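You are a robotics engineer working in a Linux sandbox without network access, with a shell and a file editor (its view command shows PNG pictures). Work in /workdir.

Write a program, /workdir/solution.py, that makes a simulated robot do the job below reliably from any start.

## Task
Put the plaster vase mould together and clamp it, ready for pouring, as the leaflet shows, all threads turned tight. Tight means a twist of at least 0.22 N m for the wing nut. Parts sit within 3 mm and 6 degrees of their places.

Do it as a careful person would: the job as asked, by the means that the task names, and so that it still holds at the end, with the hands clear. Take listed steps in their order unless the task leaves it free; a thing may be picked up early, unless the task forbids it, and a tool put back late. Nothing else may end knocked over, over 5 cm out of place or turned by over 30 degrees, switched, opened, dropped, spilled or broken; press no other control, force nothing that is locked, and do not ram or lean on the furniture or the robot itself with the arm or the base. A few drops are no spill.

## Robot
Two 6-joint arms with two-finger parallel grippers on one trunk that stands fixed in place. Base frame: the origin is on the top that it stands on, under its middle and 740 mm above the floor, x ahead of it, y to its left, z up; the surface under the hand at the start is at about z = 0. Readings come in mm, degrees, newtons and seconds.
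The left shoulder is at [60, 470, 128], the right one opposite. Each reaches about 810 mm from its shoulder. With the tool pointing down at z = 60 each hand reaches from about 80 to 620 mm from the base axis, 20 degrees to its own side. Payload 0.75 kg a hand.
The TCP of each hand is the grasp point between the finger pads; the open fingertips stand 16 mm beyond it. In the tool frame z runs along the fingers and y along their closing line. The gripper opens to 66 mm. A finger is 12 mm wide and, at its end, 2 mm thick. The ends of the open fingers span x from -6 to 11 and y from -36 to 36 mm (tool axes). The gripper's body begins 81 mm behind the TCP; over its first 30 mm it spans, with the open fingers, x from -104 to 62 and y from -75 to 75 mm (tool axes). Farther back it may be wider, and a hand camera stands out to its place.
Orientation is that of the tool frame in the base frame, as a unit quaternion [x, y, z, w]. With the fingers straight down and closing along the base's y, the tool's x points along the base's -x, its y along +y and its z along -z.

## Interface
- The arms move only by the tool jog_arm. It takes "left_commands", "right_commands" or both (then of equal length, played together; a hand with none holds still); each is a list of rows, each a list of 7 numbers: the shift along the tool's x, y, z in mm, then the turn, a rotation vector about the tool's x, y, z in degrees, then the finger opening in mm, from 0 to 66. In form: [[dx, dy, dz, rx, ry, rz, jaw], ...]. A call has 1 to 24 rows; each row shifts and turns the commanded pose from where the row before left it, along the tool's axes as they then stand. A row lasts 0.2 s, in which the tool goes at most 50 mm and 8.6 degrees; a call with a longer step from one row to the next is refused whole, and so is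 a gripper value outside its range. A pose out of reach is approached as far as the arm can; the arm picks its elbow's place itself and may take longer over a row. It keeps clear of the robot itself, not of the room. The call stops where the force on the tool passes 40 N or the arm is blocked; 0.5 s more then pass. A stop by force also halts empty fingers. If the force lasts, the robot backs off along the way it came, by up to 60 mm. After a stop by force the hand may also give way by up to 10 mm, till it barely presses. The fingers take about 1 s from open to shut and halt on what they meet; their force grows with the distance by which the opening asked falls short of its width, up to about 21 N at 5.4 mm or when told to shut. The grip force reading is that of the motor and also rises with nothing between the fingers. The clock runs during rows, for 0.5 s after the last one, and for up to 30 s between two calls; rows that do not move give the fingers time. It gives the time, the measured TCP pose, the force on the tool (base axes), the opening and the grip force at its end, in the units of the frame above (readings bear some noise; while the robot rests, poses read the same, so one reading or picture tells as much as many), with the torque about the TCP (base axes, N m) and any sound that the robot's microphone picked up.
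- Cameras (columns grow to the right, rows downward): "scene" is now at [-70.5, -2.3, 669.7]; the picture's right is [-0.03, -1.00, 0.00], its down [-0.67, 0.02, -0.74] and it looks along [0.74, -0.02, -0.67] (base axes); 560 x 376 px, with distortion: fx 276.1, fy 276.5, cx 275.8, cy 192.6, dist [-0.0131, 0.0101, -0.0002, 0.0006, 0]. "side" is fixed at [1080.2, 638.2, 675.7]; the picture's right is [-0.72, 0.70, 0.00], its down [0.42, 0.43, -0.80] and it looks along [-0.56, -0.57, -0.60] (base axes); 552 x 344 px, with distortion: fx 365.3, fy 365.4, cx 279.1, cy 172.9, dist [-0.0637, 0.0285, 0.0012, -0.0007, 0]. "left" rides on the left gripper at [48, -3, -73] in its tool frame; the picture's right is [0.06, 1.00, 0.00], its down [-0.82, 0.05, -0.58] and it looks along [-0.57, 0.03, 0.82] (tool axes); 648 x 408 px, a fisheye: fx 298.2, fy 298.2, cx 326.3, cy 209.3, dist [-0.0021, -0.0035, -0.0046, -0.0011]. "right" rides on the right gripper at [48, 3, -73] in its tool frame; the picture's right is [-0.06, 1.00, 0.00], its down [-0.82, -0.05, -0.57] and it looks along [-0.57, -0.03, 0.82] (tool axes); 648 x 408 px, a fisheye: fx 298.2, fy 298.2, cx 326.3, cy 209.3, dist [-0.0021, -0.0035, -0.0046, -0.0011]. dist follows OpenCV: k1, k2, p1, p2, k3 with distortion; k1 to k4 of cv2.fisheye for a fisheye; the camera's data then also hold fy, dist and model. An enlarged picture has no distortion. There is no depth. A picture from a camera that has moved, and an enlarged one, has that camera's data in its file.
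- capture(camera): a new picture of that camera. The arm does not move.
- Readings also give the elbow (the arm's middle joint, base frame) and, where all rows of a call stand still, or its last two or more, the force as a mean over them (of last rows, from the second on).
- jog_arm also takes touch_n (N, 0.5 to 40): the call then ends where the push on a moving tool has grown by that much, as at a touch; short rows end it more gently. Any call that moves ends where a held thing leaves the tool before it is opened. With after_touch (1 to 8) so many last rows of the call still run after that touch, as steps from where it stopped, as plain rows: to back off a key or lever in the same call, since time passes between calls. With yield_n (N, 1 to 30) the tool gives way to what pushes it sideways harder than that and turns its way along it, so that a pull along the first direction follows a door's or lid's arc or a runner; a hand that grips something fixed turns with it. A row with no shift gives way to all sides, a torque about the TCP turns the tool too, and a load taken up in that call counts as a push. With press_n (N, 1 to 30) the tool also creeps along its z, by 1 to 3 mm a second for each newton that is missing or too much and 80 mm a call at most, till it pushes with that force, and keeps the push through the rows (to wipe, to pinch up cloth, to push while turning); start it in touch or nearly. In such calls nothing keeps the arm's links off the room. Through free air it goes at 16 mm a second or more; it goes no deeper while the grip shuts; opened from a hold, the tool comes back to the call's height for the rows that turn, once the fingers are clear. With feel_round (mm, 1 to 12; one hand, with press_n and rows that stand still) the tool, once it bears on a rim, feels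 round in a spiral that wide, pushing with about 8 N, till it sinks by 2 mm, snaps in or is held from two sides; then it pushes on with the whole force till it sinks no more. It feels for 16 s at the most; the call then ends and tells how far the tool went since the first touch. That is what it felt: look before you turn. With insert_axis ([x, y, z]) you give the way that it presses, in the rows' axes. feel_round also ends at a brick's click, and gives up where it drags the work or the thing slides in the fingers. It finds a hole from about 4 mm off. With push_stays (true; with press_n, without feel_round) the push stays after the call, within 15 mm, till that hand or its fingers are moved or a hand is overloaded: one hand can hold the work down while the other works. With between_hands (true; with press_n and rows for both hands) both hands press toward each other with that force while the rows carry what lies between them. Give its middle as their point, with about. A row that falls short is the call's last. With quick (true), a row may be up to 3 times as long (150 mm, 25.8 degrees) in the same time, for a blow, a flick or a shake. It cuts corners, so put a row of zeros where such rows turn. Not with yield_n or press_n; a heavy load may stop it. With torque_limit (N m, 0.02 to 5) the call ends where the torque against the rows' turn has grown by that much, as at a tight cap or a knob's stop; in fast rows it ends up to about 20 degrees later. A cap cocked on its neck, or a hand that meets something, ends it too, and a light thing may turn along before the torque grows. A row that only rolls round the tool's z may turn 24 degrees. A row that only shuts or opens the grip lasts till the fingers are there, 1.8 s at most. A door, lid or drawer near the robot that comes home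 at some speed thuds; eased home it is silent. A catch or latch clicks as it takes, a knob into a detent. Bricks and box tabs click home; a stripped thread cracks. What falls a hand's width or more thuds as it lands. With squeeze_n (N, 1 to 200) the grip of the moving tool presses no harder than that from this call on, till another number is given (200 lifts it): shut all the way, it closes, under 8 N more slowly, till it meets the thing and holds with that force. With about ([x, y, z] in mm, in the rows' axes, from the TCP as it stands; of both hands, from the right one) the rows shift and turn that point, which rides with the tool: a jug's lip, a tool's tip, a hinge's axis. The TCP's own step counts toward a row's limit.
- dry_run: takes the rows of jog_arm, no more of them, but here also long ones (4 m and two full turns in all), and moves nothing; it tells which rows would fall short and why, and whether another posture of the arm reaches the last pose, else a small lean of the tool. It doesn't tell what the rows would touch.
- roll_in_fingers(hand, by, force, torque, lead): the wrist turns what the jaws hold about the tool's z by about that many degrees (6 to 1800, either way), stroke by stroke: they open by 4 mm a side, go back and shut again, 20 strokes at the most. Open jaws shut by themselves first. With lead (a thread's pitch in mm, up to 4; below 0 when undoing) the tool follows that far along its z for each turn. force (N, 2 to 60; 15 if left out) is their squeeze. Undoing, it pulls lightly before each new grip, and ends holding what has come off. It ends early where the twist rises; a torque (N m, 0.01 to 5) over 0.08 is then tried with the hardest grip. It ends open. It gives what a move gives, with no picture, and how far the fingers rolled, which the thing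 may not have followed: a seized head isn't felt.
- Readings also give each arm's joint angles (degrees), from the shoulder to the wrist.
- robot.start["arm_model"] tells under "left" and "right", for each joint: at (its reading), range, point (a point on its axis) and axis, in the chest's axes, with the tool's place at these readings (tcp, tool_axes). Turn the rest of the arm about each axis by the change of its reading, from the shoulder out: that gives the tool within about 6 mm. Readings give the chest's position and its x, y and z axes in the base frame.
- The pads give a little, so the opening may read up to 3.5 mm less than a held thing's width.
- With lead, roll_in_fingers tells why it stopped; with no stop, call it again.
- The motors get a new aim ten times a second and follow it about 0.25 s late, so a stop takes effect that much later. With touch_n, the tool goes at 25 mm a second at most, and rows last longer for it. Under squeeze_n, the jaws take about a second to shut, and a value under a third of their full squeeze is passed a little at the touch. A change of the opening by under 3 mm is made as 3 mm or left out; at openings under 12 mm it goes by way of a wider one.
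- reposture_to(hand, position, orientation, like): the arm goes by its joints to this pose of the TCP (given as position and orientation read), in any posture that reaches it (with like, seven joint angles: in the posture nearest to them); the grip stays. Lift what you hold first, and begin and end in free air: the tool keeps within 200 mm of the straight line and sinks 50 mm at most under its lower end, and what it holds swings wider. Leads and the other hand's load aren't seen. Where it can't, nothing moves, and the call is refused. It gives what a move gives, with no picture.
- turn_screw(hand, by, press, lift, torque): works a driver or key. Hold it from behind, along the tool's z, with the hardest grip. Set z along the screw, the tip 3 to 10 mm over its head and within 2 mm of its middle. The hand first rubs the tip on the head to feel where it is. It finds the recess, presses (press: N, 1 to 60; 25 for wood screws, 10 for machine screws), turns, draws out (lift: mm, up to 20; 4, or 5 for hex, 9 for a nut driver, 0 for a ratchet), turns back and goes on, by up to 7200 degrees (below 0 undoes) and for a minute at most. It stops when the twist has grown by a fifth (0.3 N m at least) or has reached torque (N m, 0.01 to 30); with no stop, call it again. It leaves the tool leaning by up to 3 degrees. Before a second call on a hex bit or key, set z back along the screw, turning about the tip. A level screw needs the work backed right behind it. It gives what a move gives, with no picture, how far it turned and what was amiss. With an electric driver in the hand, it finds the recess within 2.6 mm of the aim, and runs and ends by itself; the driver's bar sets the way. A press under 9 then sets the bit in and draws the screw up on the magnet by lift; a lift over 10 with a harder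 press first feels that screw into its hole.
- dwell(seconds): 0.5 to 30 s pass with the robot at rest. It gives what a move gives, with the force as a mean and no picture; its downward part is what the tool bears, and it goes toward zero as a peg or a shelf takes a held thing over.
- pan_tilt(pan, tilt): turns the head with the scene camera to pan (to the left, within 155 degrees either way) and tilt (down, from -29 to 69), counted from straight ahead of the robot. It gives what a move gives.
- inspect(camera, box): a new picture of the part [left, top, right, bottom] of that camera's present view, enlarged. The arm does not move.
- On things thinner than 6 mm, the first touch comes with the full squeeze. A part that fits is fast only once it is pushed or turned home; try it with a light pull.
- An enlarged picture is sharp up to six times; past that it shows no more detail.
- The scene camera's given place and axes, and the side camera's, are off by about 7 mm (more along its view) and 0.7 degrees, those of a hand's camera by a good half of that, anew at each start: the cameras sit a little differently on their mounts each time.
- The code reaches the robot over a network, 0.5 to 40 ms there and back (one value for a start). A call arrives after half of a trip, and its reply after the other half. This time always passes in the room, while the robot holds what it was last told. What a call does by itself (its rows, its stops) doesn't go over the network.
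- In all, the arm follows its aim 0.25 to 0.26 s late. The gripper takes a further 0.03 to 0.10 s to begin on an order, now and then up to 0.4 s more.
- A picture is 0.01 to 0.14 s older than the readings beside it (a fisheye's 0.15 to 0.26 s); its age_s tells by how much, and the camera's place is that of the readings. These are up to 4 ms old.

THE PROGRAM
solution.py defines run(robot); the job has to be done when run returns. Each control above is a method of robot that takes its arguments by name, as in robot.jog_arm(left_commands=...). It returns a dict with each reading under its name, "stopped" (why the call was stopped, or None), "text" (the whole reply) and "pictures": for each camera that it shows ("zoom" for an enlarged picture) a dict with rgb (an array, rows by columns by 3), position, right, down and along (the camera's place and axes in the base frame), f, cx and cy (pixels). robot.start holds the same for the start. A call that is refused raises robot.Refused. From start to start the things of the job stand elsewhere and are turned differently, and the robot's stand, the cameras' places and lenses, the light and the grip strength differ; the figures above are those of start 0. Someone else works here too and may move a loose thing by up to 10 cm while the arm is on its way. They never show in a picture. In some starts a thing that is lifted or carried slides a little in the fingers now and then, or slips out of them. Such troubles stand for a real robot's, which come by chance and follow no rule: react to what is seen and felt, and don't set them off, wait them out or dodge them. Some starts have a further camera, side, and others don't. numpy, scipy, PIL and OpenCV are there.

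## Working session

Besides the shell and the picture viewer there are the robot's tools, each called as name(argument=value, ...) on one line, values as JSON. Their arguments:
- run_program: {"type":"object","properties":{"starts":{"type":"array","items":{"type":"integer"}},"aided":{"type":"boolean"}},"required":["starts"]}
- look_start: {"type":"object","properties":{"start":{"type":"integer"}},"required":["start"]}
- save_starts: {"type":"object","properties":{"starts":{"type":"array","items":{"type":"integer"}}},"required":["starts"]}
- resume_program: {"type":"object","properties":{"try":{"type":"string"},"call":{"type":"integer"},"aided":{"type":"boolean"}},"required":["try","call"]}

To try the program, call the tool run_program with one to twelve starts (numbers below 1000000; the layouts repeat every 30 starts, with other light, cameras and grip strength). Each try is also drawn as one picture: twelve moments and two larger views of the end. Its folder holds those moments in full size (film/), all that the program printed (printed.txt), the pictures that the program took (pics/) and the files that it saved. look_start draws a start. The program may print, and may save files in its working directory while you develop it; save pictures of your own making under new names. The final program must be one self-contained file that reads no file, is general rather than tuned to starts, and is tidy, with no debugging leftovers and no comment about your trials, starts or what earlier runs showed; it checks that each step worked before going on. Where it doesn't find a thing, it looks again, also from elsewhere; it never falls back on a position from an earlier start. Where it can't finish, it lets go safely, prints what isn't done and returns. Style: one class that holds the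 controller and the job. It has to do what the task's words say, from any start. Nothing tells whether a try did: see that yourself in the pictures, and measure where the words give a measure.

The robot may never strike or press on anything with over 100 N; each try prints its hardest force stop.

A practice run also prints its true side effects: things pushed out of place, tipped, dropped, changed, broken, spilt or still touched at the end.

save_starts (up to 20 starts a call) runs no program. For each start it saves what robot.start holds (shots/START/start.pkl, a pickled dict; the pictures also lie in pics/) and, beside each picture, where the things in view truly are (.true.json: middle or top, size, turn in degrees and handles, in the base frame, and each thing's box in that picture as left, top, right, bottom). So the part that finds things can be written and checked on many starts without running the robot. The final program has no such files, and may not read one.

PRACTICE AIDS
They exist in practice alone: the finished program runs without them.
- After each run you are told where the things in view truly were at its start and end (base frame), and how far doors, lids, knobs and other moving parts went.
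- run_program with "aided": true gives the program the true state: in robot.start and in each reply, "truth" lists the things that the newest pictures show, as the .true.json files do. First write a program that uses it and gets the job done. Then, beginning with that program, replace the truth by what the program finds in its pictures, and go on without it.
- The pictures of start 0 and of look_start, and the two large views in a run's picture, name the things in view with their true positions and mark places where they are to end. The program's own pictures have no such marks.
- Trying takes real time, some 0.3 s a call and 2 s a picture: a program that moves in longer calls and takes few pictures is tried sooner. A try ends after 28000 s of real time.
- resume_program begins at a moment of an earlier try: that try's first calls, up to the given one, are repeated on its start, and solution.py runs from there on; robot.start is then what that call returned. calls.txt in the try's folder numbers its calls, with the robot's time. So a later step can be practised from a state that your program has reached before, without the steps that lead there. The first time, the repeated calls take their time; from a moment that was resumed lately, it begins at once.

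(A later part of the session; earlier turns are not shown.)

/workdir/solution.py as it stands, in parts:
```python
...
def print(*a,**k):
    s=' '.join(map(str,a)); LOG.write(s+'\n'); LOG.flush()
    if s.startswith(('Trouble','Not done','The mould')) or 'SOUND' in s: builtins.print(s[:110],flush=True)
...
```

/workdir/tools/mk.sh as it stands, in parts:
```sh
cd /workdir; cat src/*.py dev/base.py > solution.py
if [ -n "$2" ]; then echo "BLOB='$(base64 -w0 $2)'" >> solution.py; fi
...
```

```bash
cd /workdir; cat src/60_job.py
```

```text
# ---------------------------------------------------------------- the job

class MouldJob:
    """Drives the two arms and puts the mould together. A step that has not gone as it should raises a RuntimeError."""

    DEAD_BAND = rad([0.26, 0.62, 0.38, 0.08, 0.09, 0.18])
    NOTICEABLE = rad([0.035, 0.035, 0.045, 0.1, 0.08, 0.2])
    BETWEEN_WINGS, CLEAR_OF_WINGS = 26.0, 54.0  # finger openings at a wing nut
    STROKE_END, STROKE_LEAD = rad(125), 0.625  # the wrist's roll at the end of a stroke, and the nut's way in half a turn
    TIGHT = 0.55  # N m as read, of which up to 0.17 is the wrist's own friction
    PATIENCE = 10
    ORDER = ["side"] * 4 + ["hoop", "collar", "yoke", "nut", "nut", "funnel"]

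    def __init__(self, robot):
        self.robot = robot
        self.arms = [Record(hand=hand, zeros=np.zeros(6), stand=np.eye(4), errors=None, load=None, grip=None, jaw=60.0,
                            way=np.zeros(6), drift=np.zeros(6), band=self.DEAD_BAND, mount=None, anchor=None,
                            mishaps={kind: 0 * GRIPS[kind].cost for kind in GRIPS})
                     for hand in HANDS]
        self.lenses = {name: Record(f=picture["f"], centre=np.array([picture["cx"], picture["cy"]]),
                                    size=np.array(picture["rgb"].shape[1::-1]))
                       for name, picture in robot.start["pictures"].items()}
        self.fixtures, self.loose, self.seated = [], [], []
        self.board = self.base = self.scene = self.attempt = None
        self.pulls, self.random = 0, np.random.default_rng(0)
        self.note(robot.start)

    # ------------------------------------------------------------ moving

    def note(self, reply):
        for arm in self.arms:
            if arm.hand + "_position" in reply:
                arm.q, arm.opening = read_joints(reply, arm.hand), reply[arm.hand + "_opening"]
                arm.angles, arm.moment = reply[arm.hand + "_joint angles"], reply[arm.hand + "_moment"]
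        return reply

    def call(self, control, **arguments):
        return self.note(getattr(self.robot, control)(**arguments))

    def tool(self, arm):
        return true_links(arm, arm.q)[2]

    def take_charge(self, arm):
        """Commands the pose that holds an arm where it is, so that the robot's own command is known."""
        arm.aim, arm.wanted, arm.way, arm.drift = tool_at(arm.hand, arm.q), arm.q.copy(), np.zeros(6), np.zeros(6)
        aim = tool_at(arm.hand, arm.q - sag(arm.hand, arm.q))
        with suppress(self.robot.Refused):
            reply = self.call("reposture_to", hand=arm.hand, position=aim[:3, 3].tolist(), like=list(arm.angles),
                              orientation=Rotation.from_matrix(aim[:3, :3]).as_quat().tolist())
            arm.aim = tool_at(arm.hand, arm.q) if reply["stopped"] else aim

    def rows_to(self, arm, q, stride=48):
        """Rows that bring the soft joints to rest at q: each is led by its friction and held up against its sag."""
        moving = np.abs(q - arm.wanted) > self.NOTICEABLE
        arm.way[moving], arm.wanted[moving] = np.sign(q - arm.wanted)[moving], q[moving]
        aim = tool_at(arm.hand, arm.wanted - sag(arm.hand, arm.wanted) + arm.drift + arm.way * arm.band)
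        poses = [between(arm.aim, aim, part) for part in np.linspace(0, 1, steps_between(arm.aim, aim, stride, 8.4) + 1)]
        steps, arm.aim = [inv(a) @ b for a, b in zip(poses, poses[1:])], aim
        return [[*step[:3, 3].tolist(), *np.degrees(rotvec(step[:3, :3])).tolist(), arm.jaw] for step in steps]

    def jog(self, arm, rows, **options):
        """Plays rows; gives the reason if they were stopped."""
        for k in range(0, len(rows), 24):
            stopped = self.call("jog_arm", **{arm.hand + "_commands": rows[k:k + 24]}, **options)["stopped"]
            if stopped:
                self.take_charge(arm)
                return stopped
        return None

    def follow(self, arm, path, free=True):
        """Goes through postures. In free air, what is missing at the end corrects the lead of the joints that moved."""
        start = arm.wanted.copy()
        stopped = self.jog(arm, [row for q in [*path, path[-1]] for row in self.rows_to(arm, q)])
        if stopped:
            raise RuntimeError(f"the {arm.hand} arm was stopped: {stopped}")
        if norm((tool_at(arm.hand, arm.q) - tool_at(arm.hand, arm.wanted))[:3, 3]) > (50 if free else 90):
            self.take_charge(arm)
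            raise RuntimeError(f"the {arm.hand} arm hasn't got to where it was sent")
        if free:
            short, moved = np.clip(arm.wanted - arm.q, -0.02, 0.02), arm.wanted != start
            arm.wanted, arm.drift = arm.wanted - short, arm.drift + 0.4 * short * moved
            arm.band = np.clip(arm.band + 0.25 * short * moved * arm.way, 0.5 * self.DEAD_BAND, 1.5 * self.DEAD_BAND)

    def glide(self, arm, *goals, stride=8, free=True):
        """Takes the tool along straight lines."""
        path, here = [arm.wanted], true_links(arm, arm.wanted)[2]
        for goal in goals:
            path, here = [*path, *line(arm, here, goal, path[-1], stride)], goal
        self.follow(arm, path[1:], free)

    def settle(self, arm, goal, within=1.0, point=PADS):
        """Comes to a pose in stages, each correcting the last; gives how far a point of the tool is off in the end."""
        first = true_links(arm, arm.wanted)[2]
        for k, part in enumerate((0.5, 0.8, 1, 1, 1, 1, 1, 1)):
            self.glide(arm, between(first, goal, part), stride=6)
            miss = norm((apply(self.tool(arm), point) - apply(goal, point)) * (1, 1, 0.5))
            if part == 1 and miss < within * max(1, k / 4):
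                break
        return miss

    def sway(self, arm, goal, depth, radius):
        """Leans on a pose and circles round it, so that a part finds its way."""
        circles = [radial(60 * k, radius * np.sin(part * np.pi), -depth * min(0.4 + part, 1))
                   for k, part in enumerate(np.linspace(0, 1, 17))]
        self.glide(arm, *[shifted(goal, shift) for shift in circles], stride=3, free=False)

    def press(self, arm, goal, radius):
        """Lowers the tool to a pose, never aiming far below where it has got to; tells whether it is nearly there."""
        height = lambda: self.tool(arm)[2, 3] - goal[2, 3]
        while (before := height()) > 3:
            stage = max(before - 8, -2)
            self.glide(arm, raised(goal, stage), stride=3, free=False)
            if height() > max(stage + 3, 3):
                self.sway(arm, raised(goal, stage + 4), 4, radius)
                if height() > max(before - 2, 3):
                    return False
        return True

    def travel(self, arm, goal):
        """Takes the tool over everything to a pose."""
        self.follow(arm, route(arm, within_reach(arm, goal), self.ground(arm.load), 0 if arm.errors is not None else 30))

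    def set_jaw(self, arm, opening):
        arm.jaw = float(opening)
        self.jog(arm, [[0, 0, 0, 0, 0, 0, arm.jaw]] * 2)

    def roll(self, arm, angle, step, **options):
        """Turns the wrist alone, by at most step degrees a row; tells whether a torque ended that."""
        count, end = int(abs(angle) / rad(step)) + 1, arm.wanted[5] + angle
        arm.aim, arm.wanted[5] = arm.aim @ yawed(angle), end
        rows = [[0, 0, 0, 0, 0, float(np.degrees(angle)) / count, arm.jaw]] * count + [[0, 0, 0, 0, 0, 0, arm.jaw]] * 2
        stopped = self.jog(arm, rows, **options)
        if stopped and "left the tool" in stopped:  # the fingers have merely come off the wings
            return self.roll(arm, end - arm.wanted[5], step, **options)
        if stopped and "torque" not in stopped:
            raise RuntimeError(f"the {arm.hand} arm was stopped: {stopped}")
        return bool(stopped)

    def relax(self, arm):
        """Stops pushing: holds the arm where it is."""
        arm.wanted, arm.way = arm.q.copy(), np.zeros(6)
        self.jog(arm, self.rows_to(arm, arm.q, 3) + self.rows_to(arm, arm.q))

    def park(self, arm):
        """Takes an arm out of the head camera's view."""
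        goal = parking_pose(arm.hand)
        if norm(tool_at(arm.hand, arm.q)[:3, 3] - goal[:3, 3]) > 60:
            if self.board is None:
                self.follow(arm, np.linspace(arm.q, joints_for(arm.hand, goal), 20)[1:])
            else:
                self.travel(arm, goal)

    def make_way(self, arm):
        """Parks the other arm."""
        self.park(next(other for other in self.arms if other is not arm))

    # ------------------------------------------------------------ looking

    def things(self, *without):
        every = [*self.fixtures, *([self.base] if self.base else []), *self.seated, *self.loose]
        return [thing for thing in every if not any(thing is other for other in without)]

    def ground(self, *without):
        return terrain(self.things(*without))

    def bodies(self, *without):
        """What may hide a thing."""
        return [(MESH[thing.kind], thing.pose) for thing in self.things(*without) if thing.kind != "board"]

    def mould(self):
        """The mesh of the base with the parts that sit firmly on it."""
        return mesh(*[placed(inv(self.base.pose) @ thing.pose, (MESH[thing.kind].points, MESH[thing.kind].faces))
                      for thing in (self.base, *[part for part in self.seated if part.tight])])

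    def keep_up(self, seen):
        """Takes over the pose in which the base was seen, if it has moved."""
        if norm(offset(seen, self.base.pose) * (1, 1, 0, 0, 0, 100)) > 2.5:
            change = yawed(yaw_of(seen), (*seen[:2, 3], self.base.pose[2, 3])) @ inv(self.base.pose)
            for thing in (self.base, *self.seated):
                thing.pose = change @ thing.pose

    def enlarged(self, camera, box):
        return self.call("inspect", camera=camera, box=[int(edge) for edge in box])["pictures"]["zoom"]

    def overview(self):
        """The table as the head's camera sees it, put together from enlarged pictures."""
        for arm in self.arms:
            self.park(arm)
        if self.scene is None:
            self.call("pan_tilt", pan=0, tilt=52)
            whole = view_of(self.call("capture", camera="scene")["pictures"]["scene"])
            corners = project(whole, np.array([(x, y, z) for x in (170, 680) for y in (-570, 560) for z in (0, 90)]))
            low, high, tile = np.maximum(corners.min(0), 0), np.minimum(corners.max(0), whole.size), np.array([140, 94])
            xs, ys = map(np.linspace, low, high - tile, np.ceil((high - low - 6) / (tile - 6)).astype(int))
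            boxes = [(x, y, x + tile[0], y + tile[1]) for x in xs for y in ys]
            self.scene = Record(pose=whole.pose, boxes=boxes)
        view = view_of(stitched([self.enlarged("scene", box) for box in self.scene.boxes]))
        view.pose = self.scene.pose
        view.grey = np.median(view.rgb[patch(view, (330, -280, 11), (580, 280, 12)) > 0], axis=0)
        return view

    def find_fixtures(self, view):
        """Finds the board, which also levels the camera, and the leaflet."""
        guesses = [yawed(0, (455, y, 0)) for y in range(-150, 151, 50)]
        board = wide_fit(view, "board", guesses, (20, 20, 12, 0.02, 0.02, 0.03)).pose
        lever = np.eye(6)
        lever[:3, 3:] = np.cross(np.eye(3), board[:3, 3] - view.pose[:3, 3]).T
        doubt, H = np.diag(np.square([7, 7, 7, 0.012, 0.012, 0.012])), lever[2:5]
        tilt = offset(yawed(yaw_of(board), (*board[:2, 3], 0)), board)[2:5]
        noise = np.diag(np.square([0.3, 5e-4, 5e-4]))
        camera = nudged(view.pose, doubt @ H.T @ np.linalg.solve(H @ doubt @ H.T + noise, tilt))
        board = camera @ inv(view.pose) @ board
        view.pose = self.scene.pose = camera
        self.board = yawed(yaw_of(board), (*board[:2, 3], 0))
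        guesses = [yawed(rad(a), (x, y, 0)) for a in (-3, 0, 3) for x in range(140, 201, 10) for y in range(-180, 181, 60)]
        leaflet = wide_fit(view, "leaflet", guesses, (10, 20, 0.5, 0.002, 0.002, 0.03)).pose
        self.fixtures = [Record(kind="board", pose=self.board), Record(kind="fittings", pose=self.board),
                         Record(kind="leaflet", pose=leaflet)]

    def follow_board(self, view):
        """Keeps up with the board, which creeps when the base is drawn over it."""
        found = wide_fit(view, "board", [self.board], (10, 10, 0.5, 0.002, 0.002, 0.02)).pose
        change = yawed(yaw_of(found), (*found[:2, 3], 0)) @ inv(self.board)
        self.board = change @ self.board
        for thing in [*self.fixtures[:2], *self.loose]:
            thing.pose = change @ thing.pose

    def missing(self, kind):
        return COUNT[kind] - sum(thing.kind == kind for thing in self.things())

    def forget(self, thing):
        self.loose, self.seated = ([other for other in things if other is not thing] for things in (self.loose, self.seated))

    def find_missing(self, view):
        """Adds the things that a view shows and that aren't known yet."""
        for kind in filter(self.missing, COUNT):
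            others = self.bodies(*[self.fixtures[1]] * (kind in ("yoke", "funnel")))
            for T in search(view, kind, self.missing(kind), self.board, others):
                thing = Record(kind=kind, pose=grounded(view.pose[:3, 3], kind, T, self.board))
                if kind == "base":
                    self.base = thing
                else:
                    self.loose.append(thing)

    def follow_mould(self, view):
        """Keeps up with the mould, should it have been moved."""
        others = self.bodies(self.base, *self.seated)
        found = track(view, self.mould(), self.base.pose, (3, 3, 0.5, 0.003, 0.003, 0.03), others, 600)
        if found.score < SEEN:
            guesses = [self.base.pose @ yawed(rad(a), (0, y, 0)) for a in range(-48, 49, 8) for y in (-60, 0, 60)]
            small = around(view, self.base.pose[:3, 3], 260, 0.8)
            tries = [track(view, self.mould(), T, (8, 8, 0.5, 0.003, 0.003, 0.1), others, 600)
                     for T in slide(small, self.mould(), guesses, 100, others, 6)]
            found = max([found, *tries], key=lambda found: found.score)
        if found.score > NEAR_SEEN:
            self.keep_up(found.pose)
        elif not self.seated:
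            self.base = None

    def survey(self):
        """Brings the places of all things up to date from the head's camera."""
        view = self.overview()
        if self.board is None:
            self.find_fixtures(view)
        elif self.base is None:
            self.follow_board(view)
        else:
            self.follow_mould(view)
        for thing in list(self.loose):
            found = locate(view, thing.kind, [thing.pose], 8, self.bodies(thing, self.fixtures[1]), 0.1, 1)
            if found.score < SEEN and found.share > 0.25:
                self.forget(thing)
            elif found.score > SEEN and norm(offset(found.pose, thing.pose)[:3]) > 8:
                thing.pose = grounded(view.pose[:3, 3], thing.kind, found.pose, self.board)
        self.find_missing(view)

    def view_point(self, spot, distances, slant):
        """Takes the nearer hand's camera to look at a spot at about that slant; gives the arm, if it can."""
        arm = min(self.arms, key=lambda arm: norm(SHOULDER[arm.hand] - spot))
        postures = viewpoints(arm, spot, distances, self.ground(), self.random)
        if not len(postures):
            return None
        self.make_way(arm)
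        arm.jaw = 66.0
        self.travel(arm, true_links(arm, min(postures, key=lambda q: abs(np.pi - lean_of(camera_at(arm, q)) - slant)))[2])
        self.call("dwell", seconds=0.5)
        return arm

    def look_around(self):
        """Looks with the hands' cameras for what the head's camera doesn't show."""
        spots = [apply(self.board, (x, y, BOARD_TOP)) for x in (110, -90) for y in (-330, -110, 110, 330)]
        hidden = (self.base.pose if self.base else self.board)[:3, 3] + (100, 0, 0)
        for spot in sorted(spots, key=lambda spot: norm(spot - hidden)):
            if any(map(self.missing, COUNT)) and (arm := self.view_point(spot, (280, 360), 0)):
                view = self.look(arm, spot + arc(170, 0, rad(np.arange(0, 360, 45))))
                bare = silhouette(view, MESH["board"], self.board) > silhouette(view, *view.blockers[0])
                view.grey = np.median(view.rgb[bare], axis=0)
                self.find_missing(view)

    def look_in_mould(self, kind):
        """Looks for a lost part in the mould, where it may sit in its seat or hang askew."""
        places = [inv(self.base.pose) @ T for T in seats_for(kind, self.base.pose, self.seated).poses]
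        if not (arm := self.view_point(apply(self.base.pose, (0, 0, 80)), (220, 300), rad(35))):
            return
        view = self.look(arm, apply(self.base.pose, [(x, y, z) for x in (-100, 100) for y in (-70, 70) for z in (0, 160)]))
        base, high = self.find_mould(view), APPROACH[kind][1][2]
        leans = [np.eye(4)] + [pose(rot(radial(a), rad(12)), (0, 0, MESH[kind].radius / 8)) for a in range(0, 360, 45)]
        guesses = [base @ raised(place, z) @ lean for place in places for z in np.linspace(0, high, 4) for lean in leans]
        found = locate(view, kind, guesses, 8, self.bodies(), 0.1, 12)
        if found.score > SEEN and found.share > 0.25:
            thing = Record(kind=kind, pose=self.base.pose @ inv(base) @ found.pose)
            place = min(places, key=lambda place: misfit(kind, found.pose, base @ place))
            if kind == "nut" and norm((found.pose - base @ place)[:2, 3]) < 4:
                self.note_seated(thing, pose(rot("z", yaw_of(inv(base) @ found.pose)), place[:3, 3]))
            elif misfit(kind, found.pose, base @ place) < 1:
                self.note_seated(thing, place)
            else:
                self.loose.append(thing)

    def note_seated(self, thing, place):
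        self.forget(thing)
        thing.pose, thing.tight, thing.missed = self.base.pose @ place, thing.kind != "nut", False
        self.seated.append(thing)

    def look(self, arm, points):
        """A picture of some points from the hand's camera."""
        camera, lens = camera_at(arm, arm.q), self.lenses[arm.hand]
        seen = apply(inv(camera), points)
        pixels = lens.centre + lens.f * unit(seen[:, :2]) * np.arctan2(norm(seen[:, :2], axis=1), seen[:, 2])[:, None]
        most = np.minimum(lens.f * np.array([0.8, 0.64]), lens.size / 2 - 8)
        low, high = np.clip([pixels.min(0) - 12, pixels.max(0) + 12], lens.centre - most, lens.centre + most)
        half = np.clip((high - low) / 2, lens.f * np.arctan(65 / norm(seen, axis=1).mean()), most)
        middle = np.clip((low + high) / 2, lens.centre - most + half, lens.centre + most - half)
        low, high = middle - half, middle + half
        view = view_of(self.enlarged(arm.hand, np.r_[low, high]))
        view.pose, view.blockers = camera, [(hand_mesh(arm.opening), self.tool(arm))]
        return view

    def look_at(self, arm, thing, margin):
        corners = np.array([(x, y, 0) for x in (-margin, margin) for y in (-margin, margin)])
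        return self.look(arm, (apply(thing.pose, MESH[thing.kind].points)[:, None] + corners).reshape(-1, 3))

    def measure_mount(self, arm):
        """Finds where the hand's camera sits, from how it sees the fingers."""
        self.set_jaw(arm, 40)
        lens = self.lenses[arm.hand]
        box = np.r_[lens.centre - lens.f * np.array([0.59, 0.27]), lens.centre + lens.f * np.array([0.59, 0.48])]
        view = view_of(self.enlarged(arm.hand, box))
        view.pose = inv(tool_at(arm.hand, arm.q)) @ view.pose
        fingers = fingers_mesh(arm.opening)
        depths = [raised(np.eye(4), z) for z in range(-12, 13, 4)]
        guesses = slide(around(view, np.zeros(3), 45, 2), fingers, depths, 20, keep=3)
        best = max((fit(view, fingers, T, (8, 8, 10, 0.002, 0.002, 0.006), spans=(30, 20, 12, 8, 5, 3), prior=np.eye(4))
                    for T in guesses), key=lambda found: found.score)
        arm.mount = arm.plain_mount = inv(best.pose) @ view.pose if best.score > SEEN else view.pose

    def calibrate(self, arm):
        """Learns the errors of an arm's readings by looking at the base from the most telling postures."""
        self.make_way(arm)
        base, sightings, arm.jaw = self.base.pose, [], 66.0
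        errors, doubt = solve_errors(arm, sightings, base)
        vars(arm).update(vars(with_errors(arm, errors)))
        options = list(viewpoints(arm, apply(base, (0, 0, 45)), (230, 360), self.ground(), self.random))

        def news(q):
            J = sight_error(arm, errors, q, inv(camera_at(arm, q)) @ base, base)[1]
            return np.linalg.slogdet(SIGHT_NOISE + J @ doubt @ J.T)[1] - 0.15 * np.abs(q - arm.q).sum()

        for _ in range(min(9, len(options))):
            self.travel(arm, true_links(arm, options.pop(np.argmax([news(q) for q in options])))[2])
            self.call("dwell", seconds=0.5)
            reach = (50, 30, 15)[min(len(sightings), 2)]
            view = self.look_at(arm, self.base, 0.6 * reach)
            guesses = [raised(base, z * reach) @ yawed(rad(a)) for z in (-0.4, 0, 0.4) for a in (-5, 0, 5)]
            found = locate(view, "base", guesses, reach, self.bodies(self.base), 0.1, 5)
            if found.score > SEEN:
                sightings.append((arm.q, inv(view.pose) @ found.pose, inv(found.certainty) + SIGHT_NOISE))
                errors, doubt = solve_errors(arm, sightings, base)
                vars(arm).update(vars(with_errors(arm, errors)))
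            if len(sightings) == 5:
                arm.errors, arm.anchor = errors, base
                return
        raise RuntimeError(f"the {arm.hand} hand's camera doesn't find the base")
```

```bash
cd /workdir; cat src/62_handle.py src/64_steps.py src/70_run.py
```

```text
    def find_near(self, arm, thing, reach):
        """Corrects a loose thing's pose from the hand's camera; gives the pose as that camera sees it."""
        view = self.look_at(arm, thing, reach)
        middle = pose(None, apply(thing.pose, MESH[thing.kind].middle))
        nut, turn = thing.kind == "nut", {"nut": 15, "side": 7}.get(thing.kind, 3)
        variants = [thing.pose @ yawed(rad(a)) for a in (-20, 0, 20)] if nut else [raised(thing.pose, z) for z in (-4, 0, 4)]
        guesses = [middle @ yawed(rad(a)) @ inv(middle) @ T for T in variants for a in (-turn, 0, turn)]
        found = locate(view, thing.kind, guesses, reach, self.bodies(thing, self.fixtures[1]), 0.2 if nut else 0.03)
        if found.score < NEAR_SEEN:
            if thing is not self.base:
                self.forget(thing)
            raise RuntimeError(f"the {thing.kind} isn't where it was")
        thing.pose = grounded(view.pose[:3, 3], thing.kind, found.pose, self.board)
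        return found.pose

    def find_held(self, arm, view):
        """Finds how the thing in a hand lies between the fingers; it may have slid or turned there."""
        thing, tool, body = arm.load, self.tool(arm), MESH[arm.load.kind]
        if not self.grips_something(arm, arm.grip):
            raise RuntimeError(f"the {thing.kind} has slipped out of the fingers")
        pads, others, expected = tool @ pose(None, PADS), self.bodies(thing), tool @ inv(arm.grip.tool)
        changes = [np.eye(4), raised(np.eye(4), 3), raised(np.eye(4), 6)]
        turn = min(9 / norm(apply(inv(pads) @ expected, body.points), axis=1).max(), rad(9))
        changes += [pose(rot(axis, sign * k * turn)) for k in range(1, 6) for sign in (1, -1)
                    for axis in ("yxz" if thing.kind == "nut" else "yx" if k < 3 else "y")]
        best = Record(pose=expected, score=SEEN if edge_points(view, body, expected, others).share < 0.25 else 0.0)
        for k, change in enumerate(changes):
            found = track(view, body, pads @ change @ inv(pads) @ expected, (3, 3, 3, 0.1, 0.1, 0.1), others)
            found.score *= (found.share > (0.25 if thing.kind == "hoop" else 0.18)) * (1 - k / 200)
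            best = max(best, found, key=lambda found: found.score)
            if best.score > (0.68 if thing.kind == "nut" else 0.58):
                break
        if best.score < NEAR_SEEN:
            raise RuntimeError(f"the {thing.kind} isn't seen in the hand")
        thing.pose, arm.grip.tool = best.pose, inv(best.pose) @ tool

    def held_points(self, arm):
        return apply(self.tool(arm) @ inv(arm.grip.tool), MESH[arm.load.kind].points)

    def find_mould(self, view):
        """The base's pose as a hand's camera sees it."""
        spread, whole, known = (4, 4, 3, 0.02, 0.02, 0.03), self.mould(), self.base.pose
        others = self.bodies(self.base, *self.seated)
        starts = [known, track(view, MESH["base"], known, spread, self.bodies(self.base), 600).pose,
                  *slide(view, whole, [known @ yawed(rad(a)) for a in (-2, 0, 2)], 9, others, 2)]
        best = max((fit(view, whole, T, spread, others, (16, 11, 8, 5, 3), known, 600) for T in starts),
                   key=lambda found: found.score)
        if best.score < NEAR_SEEN:
            raise RuntimeError("the mould isn't where it was")
        self.keep_up(best.pose)
        return best.pose

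    def look_over_mould(self, arm, thing):
        self.call("dwell", seconds=0.5)
        points = self.held_points(arm) if thing is arm.load else apply(thing.pose, MESH[thing.kind].points)
        return self.look(arm, np.vstack([points, apply(self.base.pose, MESH["base"].points)]))

    def check_over_mould(self, arm):
        """Measures the thing in the hand and the mould in one picture; gives the base's pose."""
        view = self.look_over_mould(arm, arm.load)
        self.find_held(arm, view)
        return self.find_mould(view)

    # ------------------------------------------------------------ handling

    def plan(self, thing, goals, held=None):
        return next_move(self.arms, thing.kind, thing.pose, goals, self.ground(thing), self.board, held)

    def reach_for(self, thing, choose):
        """Brings a hand over a thing for the move that choose gives; gives that move and the tool's pose for the grip."""
        move = None
        for _ in range(4):
            move = move or choose()
            if move is None:
                raise RuntimeError(f"no hand can take the {thing.kind} where it has to go")
            arm, before = move.arm, thing.pose
            self.make_way(arm)
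            arm.jaw, self.attempt = 66.0, (arm, move.family, alike(GRIPS[move.family], move.grip))
            self.travel(arm, backed(thing.pose @ move.approach, STAND_OFF))
            self.call("dwell", seconds=0.5)
            seen = self.find_near(arm, thing, 20)
            tools, ground = np.array([before, thing.pose]) @ move.approach, self.ground(thing)
            costs = strain(arm, tools) + room_costs(arm, tools, move.grip.opening, ground)
            if not costs[1] < costs[0] + 2.5:
                move = None
            elif norm(offset(tools[1], tools[0]) * (1, 1, 1, 50, 50, 50)) < 20:
                return move, seen @ move.approach
        raise RuntimeError(f"the {thing.kind} can't be taken")

    @staticmethod
    def grips_something(arm, grip):
        return arm.opening > min(grip.width / 4, 2.5)

    def grasp(self, arm, goal, grip):
        arm.jaw = float(grip.opening)
        self.settle(arm, backed(goal, 20), 2.5)
        self.settle(arm, goal, 1.5)
        self.set_jaw(arm, 0)
        if not self.grips_something(arm, grip) or arm.opening > grip.width + 9:
            self.let_go(arm, grip.opening)
            raise RuntimeError("the fingers have not closed on the thing")

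    def pick(self, thing, goals):
        """Lifts a thing with the hand and the grip that suit its way to the goals."""
        move, goal = self.reach_for(thing, lambda: self.plan(thing, goals))
        arm = move.arm
        self.grasp(arm, goal, move.grip)
        arm.load, arm.grip, arm.origin = thing, move.grip, goal
        self.glide(arm, raised(goal, 25), stride=6, free=False)
        self.call("dwell", seconds=0.5)
        self.find_held(arm, self.look(arm, self.held_points(arm)))
        arm.grip.opening = min(max(arm.grip.opening, arm.opening + 10), 66)
        return arm

    def let_go(self, arm, opening, back=STAND_OFF):
        """Eases off, opens the fingers and draws back."""
        self.relax(arm)
        self.set_jaw(arm, opening)
        arm.load = None
        self.glide(arm, backed(self.tool(arm), back))

    def set_down(self, arm, target, rest):
        """Puts what a hand holds on the board in a pose from which it comes to rest in another."""
        thing = arm.load
        self.travel(arm, raised(target, 25) @ arm.grip.tool)
        self.call("dwell", seconds=0.5)
        self.find_held(arm, self.look(arm, self.held_points(arm)))
        self.settle(arm, raised(target, 7) @ arm.grip.tool, 1.5)
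        self.glide(arm, raised(target, -3.5) @ arm.grip.tool, stride=3, free=False)
        thing.pose = rest
        self.let_go(arm, arm.grip.opening)

    def start_thread(self, arm, on_rod):
        """Turns a nut that lies on its rod, pulls lightly and tells whether the thread holds it."""
        turned = [on_rod @ yawed(rad(-a)) for a in range(25, 301, 25)]
        self.glide(arm, *[raised(T, -4) @ arm.grip.tool for T in turned], free=False)
        self.glide(arm, raised(turned[-1], 7) @ arm.grip.tool, stride=3, free=False)
        try:
            base = self.check_over_mould(arm)
        except RuntimeError:  # in doubt it is left on the rod, where it is looked at again
            return True
        return apply(inv(base), arm.load.pose[:3, 3])[2] < SEAT["nut"][0] + 1.5

    def insert(self, arm, place):
        """Lowers the part in a hand into its place and checks that it is there; a new try makes up for the last miss."""
        thing, lead = arm.load, np.zeros(3)
        hover, entry = (place @ pose(None, shift) for shift in APPROACH[thing.kind])
        middle, within = MESH[thing.kind].middle * (1, 1, 0), 0.6 if thing.kind in ("nut", "funnel") else 0.9
        for radius in (1.5, 2, 3, 4):
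            self.travel(arm, self.base.pose @ hover @ arm.grip.tool)
            base = shifted(self.check_over_mould(arm), lead)
            tool, ground = raised(self.base.pose @ place @ arm.grip.tool, SMALL_DROP)[None], self.ground(thing)
            cost = strain(arm, tool) + seating_costs(arm, thing.kind, self.base.pose @ place, tool, arm.grip.width, ground)
            if not cost[0] < 12:
                raise RuntimeError(f"the {thing.kind} has turned in the fingers")
            self.settle(arm, base @ entry @ arm.grip.tool, within, apply(inv(arm.grip.tool), middle))
            goal = base @ place @ arm.grip.tool
            if self.press(arm, goal, radius):  # the yoke is led by the rods and needs no rubbing on the plaster
                self.sway(arm, goal, *{"nut": (4, radius), "yoke": (2, 0)}.get(thing.kind, (6, radius)))
            seat = self.check_over_mould(arm) @ place
            if misfit(thing.kind, thing.pose, seat) < 1.5 and (thing.kind != "nut" or self.start_thread(arm, seat)):
                return
            lead += 0.6 * np.clip(apply(seat, middle) - apply(thing.pose, middle), -3, 3) * (1, 1, 0)
            self.glide(arm, raised(self.tool(arm), hover[2, 3] - place[2, 3]), stride=4)
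        raise RuntimeError(f"the {thing.kind} doesn't go into its seat")

    def seat(self, arm, target):
        """Puts the part in a hand into the mould and checks that it stays there."""
        thing, place = arm.load, inv(self.base.pose) @ target
        if thing.kind == "nut":
            place = place @ yawed(true_joints(arm, target @ arm.grip.tool)[5] + rad(150))
        self.insert(arm, place)
        if thing.kind == "yoke":  # let go at once, as easing off would drag it along the rods
            self.set_jaw(arm, arm.grip.opening)
        if thing.kind == "nut":
            self.let_go(arm, self.CLEAR_OF_WINGS, 5)
        else:
            self.let_go(arm, arm.grip.opening)
            view = self.look_over_mould(arm, thing)
            base = self.find_mould(view)
            found = track(view, MESH[thing.kind], base @ place, (2, 2, 2, 0.04, 0.04, 0.04), self.bodies(thing))
            if found.score < NEAR_SEEN or misfit(thing.kind, found.pose, base @ place) > 1:
                self.forget(thing)
                raise RuntimeError(f"the {thing.kind} isn't seen to sit right")
        self.note_seated(thing, place)

    def stroke(self, arm, step):
        """Turns a nut by its wings, between loose fingers, as far as the wrist goes; tells whether it has met resistance."""
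        self.set_jaw(arm, self.BETWEEN_WINGS)
        self.roll(arm, rad(4), 3)
        resisted = arm.moment[2] > 0.3 or self.roll(arm, self.STROKE_END - arm.wanted[5], step, torque_limit=0.12)
        self.roll(arm, rad(-15), 8)
        return resisted

    def pull_tight(self, arm):
        """Grips a nut and twists it in small steps; tells whether the twist has become great enough."""
        self.set_jaw(arm, 0)
        end = arm.wanted[5] + rad(40)
        while arm.opening > 8 and arm.wanted[5] < end and arm.moment[2] <= self.TIGHT:
            self.roll(arm, rad(3.5), 3)
        return arm.moment[2] > self.TIGHT

    def find_on_rod(self, arm, nut):
        """Measures a nut on its rod; gives its pose as the hand's camera sees it, and the way left to the yoke."""
        view = self.look_over_mould(arm, nut)
        base, place = self.find_mould(view), inv(self.base.pose) @ nut.pose
        guesses = [base @ raised(place, z) @ yawed(rad(a)) for a in range(0, 180, 10) for z in (0, -2.5)]
        found = locate(view, "nut", guesses, 3, self.bodies(nut), 0.02, 6)
        seen = inv(base) @ found.pose
        if found.score < NEAR_SEEN or norm(seen[:2, 3] - place[:2, 3]) > 2.5:
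            if nut.missed:
                self.forget(nut)
            nut.missed = True
            raise RuntimeError("the nut isn't seen on its rod")
        nut.missed = False
        nut.pose = self.base.pose @ yawed(yaw_of(seen), (*place[:2, 3], seen[2, 3]))
        return base @ inv(self.base.pose) @ nut.pose, seen[2, 3] - YOKE_SEAT - YOKE_HEIGHT

    def get_round(self, arm, spot):
        """Brings the fingers down on both sides of a nut; they creep up as they turn it."""
        goal = astride(arm, spot, arm.wanted[5])
        if norm(self.tool(arm)[:3, 3] - goal[:3, 3]) > 2.5 and self.settle(arm, goal, 1.2) > 4:
            raise RuntimeError("the fingers don't get round the nut")

    def tighten(self, nut):
        """Runs a started nut down its rod till it is tight."""
        spot, tight = nut.pose[:3, 3], False
        arm = min(self.arms, key=lambda arm: strain(arm, astride(arm, spot, 0)[None])[0]
                  + norm(self.tool(arm)[:3, 3] - spot) / 100)
        if norm(self.tool(arm)[:3, 3] - spot) > 40:
            self.make_way(arm)
            arm.jaw = self.CLEAR_OF_WINGS
            self.travel(arm, raised(astride(arm, spot, 0), 25))
        for _ in range(8):
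            seen, left = self.find_on_rod(arm, nut)
            if tight and left < 3.3:
                nut.tight = True
                return self.glide(arm, backed(self.tool(arm), STAND_OFF))
            if tight:
                raise RuntimeError("the nut is stuck above the yoke")
            across = true_joints(arm, pose(seen[:3, :3] @ DOWNWARD, seen[:3, 3]))[5]
            for k in range(4):
                self.roll(arm, (rad(-75) if k else wrapped(across + rad(30), np.pi) - rad(30)) - arm.wanted[5], 22)
                self.get_round(arm, seen[:3, 3] - k * self.STROKE_LEAD * UP)
                if resisted := self.stroke(arm, 18 if left - k * self.STROKE_LEAD > 3 else 9):
                    self.get_round(arm, seen[:3, 3] - (k + 1) * self.STROKE_LEAD * UP)
                    tight = self.pull_tight(arm)
                self.set_jaw(arm, self.CLEAR_OF_WINGS)
                if resisted:
                    self.glide(arm, raised(self.tool(arm), 20))
                    break
        raise RuntimeError("the nut doesn't become tight")

    # ------------------------------------------------------------ the steps

    def carry(self, thing, goals):
        """Takes a thing to one of the goals, by way of the board if it needs another grip or the other hand."""
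        left = np.inf
        while left > 1:
            arm = self.pick(thing, goals)
            move = self.plan(thing, goals, arm)
            if move is None:
                raise RuntimeError(f"the {thing.kind} lies badly in the hand")
            if move.count == 1 and goals.seats:
                self.seat(arm, move.target)
            else:
                self.set_down(arm, move.target, move.rest)
            if move.count >= left:
                raise RuntimeError(f"the {thing.kind} gets no nearer to its place")
            left = move.count

    def stand_up(self, side):
        """Raises a lying side by its stud till it stands."""
        move, goal = self.reach_for(side, lambda: grip_for_rise(self.arms, side.pose, self.board, self.ground(side)))
        self.grasp(move.arm, goal, move.grip)
        self.forget(side)
        poses = rising(side.pose, self.board, move.twist)
        shift = (goal - poses[0] @ move.grip.tool)[:3, 3]
        self.glide(move.arm, *[shifted(T @ move.grip.tool, shift) for T in poses[1:]], stride=4, free=False)
        self.let_go(move.arm, 40)

    def fit_part(self, kind):
        """Takes the handiest loose part of a kind into the mould."""
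        goals, parts = seats_for(kind, self.base.pose, self.seated), [thing for thing in self.loose if thing.kind == kind]
        moves = [(move.cost, k) for k, thing in enumerate(parts) if (move := self.plan(thing, goals))]
        lying = [thing for thing in parts if kind == "side" and lean_of(thing.pose) > rad(60)]
        if moves and (min(moves)[0] < 20 or not lying):
            self.carry(parts[min(moves)[1]], goals)
        elif lying:
            self.stand_up(lying[0])
        else:
            raise RuntimeError(f"no {kind} is within reach")

    def draw_base(self):
        """Makes one pull that brings the base nearer to the hands, or clears its way."""
        self.pulls += 1
        things = [thing for thing in self.things(self.base) if thing.kind != "board"]
        plan = plan_drag(self.arms, self.base.pose, self.board, things)
        if plan is None:
            raise RuntimeError("the base can't be brought within reach")
        for thing in [thing for thing, hit in zip(things, plan.hits) if hit and thing.kind in COUNT]:
            trail = [Record(kind="base", pose=yawed(yaw, (x, y, BOARD_TOP))) for x, y, yaw in plan.trail]
            return self.carry(thing, free_places(thing.kind, self.board, terrain(self.things(thing) + trail)))
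        rod, way, length = plan.pulls[0]
        way, askew = radial(np.degrees(way)), lean_of(self.base.pose) > rad(1)
        choose = lambda: grip_for_pull(self.arms, self.base.pose, rod, way * length, self.ground())
        move, goal = self.reach_for(self.base, choose)
        self.grasp(move.arm, goal, move.grip)
        self.base, lead = None, 5
        for arm in self.arms if askew else []:
            arm.errors = None
        for _ in range(3):  # the soft arm stays behind its command
            self.glide(move.arm, shifted(goal, way * (length + lead)), stride=7, free=False)
            lead = min(lead + length - (self.tool(move.arm) - goal)[:3, 3] @ way, 40)
        self.let_go(move.arm, 50)
        self.glide(move.arm, raised(self.tool(move.arm), 30), stride=15)

    def ready(self):
        """Finds the base and calibrates the arms on it; they are ready once it is seen to have stood still meanwhile."""
        for arm in self.arms:
            if arm.mount is None:
                self.measure_mount(arm)
        if self.base is None:
            self.look_around()
        if self.base is None:
            raise RuntimeError("the base isn't in sight")
        for arm in self.arms:
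            if arm.anchor is not None and norm((arm.anchor - self.base.pose)[:2, 3]) > 4:
                arm.errors = None
            arm.anchor = None
            if arm.errors is None:
                self.calibrate(arm)
        return all(arm.anchor is None for arm in self.arms)

    def advance(self):
        """Does the next thing that is to be done; tells whether the mould is finished."""
        self.survey()
        if not self.ready():
            return False
        if len(self.seated) == len(self.ORDER):
            return True
        kind, count = self.ORDER[len(self.seated)], len(self.seated)
        if self.missing(kind):
            self.look_in_mould(kind)
        if self.missing(kind) or (not self.seated and any(map(self.missing, COUNT))):
            self.look_around()
        beyond = rod_strain(self.arms, np.array([[*self.base.pose[:2, 3], yaw_of(self.base.pose)]]))[0]
        if not self.seated and beyond > 8 * max(self.pulls - 4, 1):
            self.draw_base()
            return False
        if sum(part.tight for part in self.seated) == len(self.seated) == count:
            self.fit_part(kind)
        if self.seated and not self.seated[-1].tight:
            self.tighten(self.seated[-1])
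        return False

    def free_hands(self):
        """Puts back what the hands hold where they took it, and draws them clear."""
        for arm in self.arms:
            thing = arm.load
            if thing and arm.opening > 1:
                self.travel(arm, raised(arm.origin, 25))
                self.glide(arm, arm.origin, stride=4, free=False)
                self.let_go(arm, arm.grip.opening)
            elif self.tool(arm)[2, 3] < 200:
                self.let_go(arm, min(max(arm.jaw, arm.opening + 10), 66))
            arm.load = None
            if thing:
                self.forget(thing)

    def work(self):
        """Goes on step by step; after a trouble it frees the hands, looks anew and tries another way."""
        for arm in self.arms:
            self.take_charge(arm)
        troubles, troubled, setbacks = Counter(), False, (RuntimeError, self.robot.Refused, ValueError)
        for _ in range(120):
            try:
                if troubled:
                    self.free_hands()
                troubled, self.attempt = False, None
                if self.advance():
                    break
            except setbacks as trouble:
                print(f"Trouble: {trouble}.")
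                troubles[len(self.seated)] += 1
                troubled = True
                if self.attempt:
                    arm, family, grips = self.attempt
                    arm.mishaps[family] += 2 * grips
                if troubles[len(self.seated)] >= self.PATIENCE:
                    break
        with suppress(*setbacks):
            self.free_hands()
            for arm in self.arms:
                self.park(arm)
        left = self.ORDER[sum(part.tight for part in self.seated):]
        print("Not done: " + ", ".join(left) + "." if left else "The mould is together and clamped.")


def run(robot):
    MouldJob(robot).work()
```

```bash
cd /workdir; cat tools/mk.sh; python3 - <<'E'
import re,glob
for f in sorted(glob.glob('src/*.py')):
    s=open(f).read()
    t=re.sub(r'\n{4,}','\n\n\n',s).rstrip('\n')+'\n'
    name=f.split('/')[1]
    body=t.lstrip('\n')
    if name.startswith('00'): t=body
    elif name.startswith(('62','64')): t='\n'+body
    else: t='\n\n'+body
    if t!=s: print('fixed',f); open(f,'w').write(t)
E
cat src/*.py > /tmp/clean.py; python3 -m pyflakes /tmp/clean.py 2>&1 | head; python3 -m pycodestyle --max-line-length=125 /tmp/clean.py 2>&1 | head; grep -n -B3 -A1 '^# -----' /tmp/clean.py | head -70; sh tools/mk.sh full; wc -l solution.py
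```

```text
cd /workdir; cat src/*.py dev/base.py > solution.py
if [ -n "$2" ]; then echo "BLOB='$(base64 -w0 $2)'" >> solution.py; fi
cat dev/$1.py >> solution.py; python3 -m py_compile solution.py
fixed src/00_head.py
fixed src/10_geom.py
fixed src/20_mesh.py
fixed src/40_vision.py
python3.13: No module named pyflakes
python3.13: No module named pycodestyle
13-UP = np.array([0.0, 0.0, 1.0])
14-
15-
16:# ---------------------------------------------------------------- frames (mm, radians, 4 x 4 poses)
17-
--
87-    return int(max(norm(d[:3]) / stride, norm(d[3:]) / rad(turn))) + 1
88-
89-
90:# ---------------------------------------------------------------- meshes
91-
--
148-                  middle=middle, radius=norm(points - middle, axis=1).max())
149-
150-
151:# ---------------------------------------------------------------- the things (origins on the mould's axis, z up)
152-
--
260-}
261-
262-
263:# ---------------------------------------------------------------- the arms' kinematics
264-
--
356-    return rad([0, 0.1 + 0.002 * tool, 0.5, 0, 0.002 * (tool - wrist), 0])
357-
358-
359:# ---------------------------------------------------------------- pictures
360-
--
558-    return mask
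559-
560-
561:# ---------------------------------------------------------------- finding things
562-
--
734-               abs(turn[2]) / rad(4.5) * (PERIOD[kind] > 0))
735-
736-
737:# ---------------------------------------------------------------- room to move
738-
--
864-    return min(options, key=lambda option: option[0])[1]
865-
866-
867:# ---------------------------------------------------------------- grips
868-
--
960-GRIPS = {"stud": stud_grips(), **{kind: grips_of(kind) for kind in PINCHES}}
961-
962-
963:# ---------------------------------------------------------------- planning
964-
--
1227-    return min(options, key=lambda option: option.cost, default=None)
1228-
1229-
1230:# ---------------------------------------------------------------- calibration
1231-
--
1279-    return q[low + arm_crowding(arm, q, 60, ground) == 0][:40]
1280-
1281-
1282:# ---------------------------------------------------------------- the job
1283-
2212 solution.py
```

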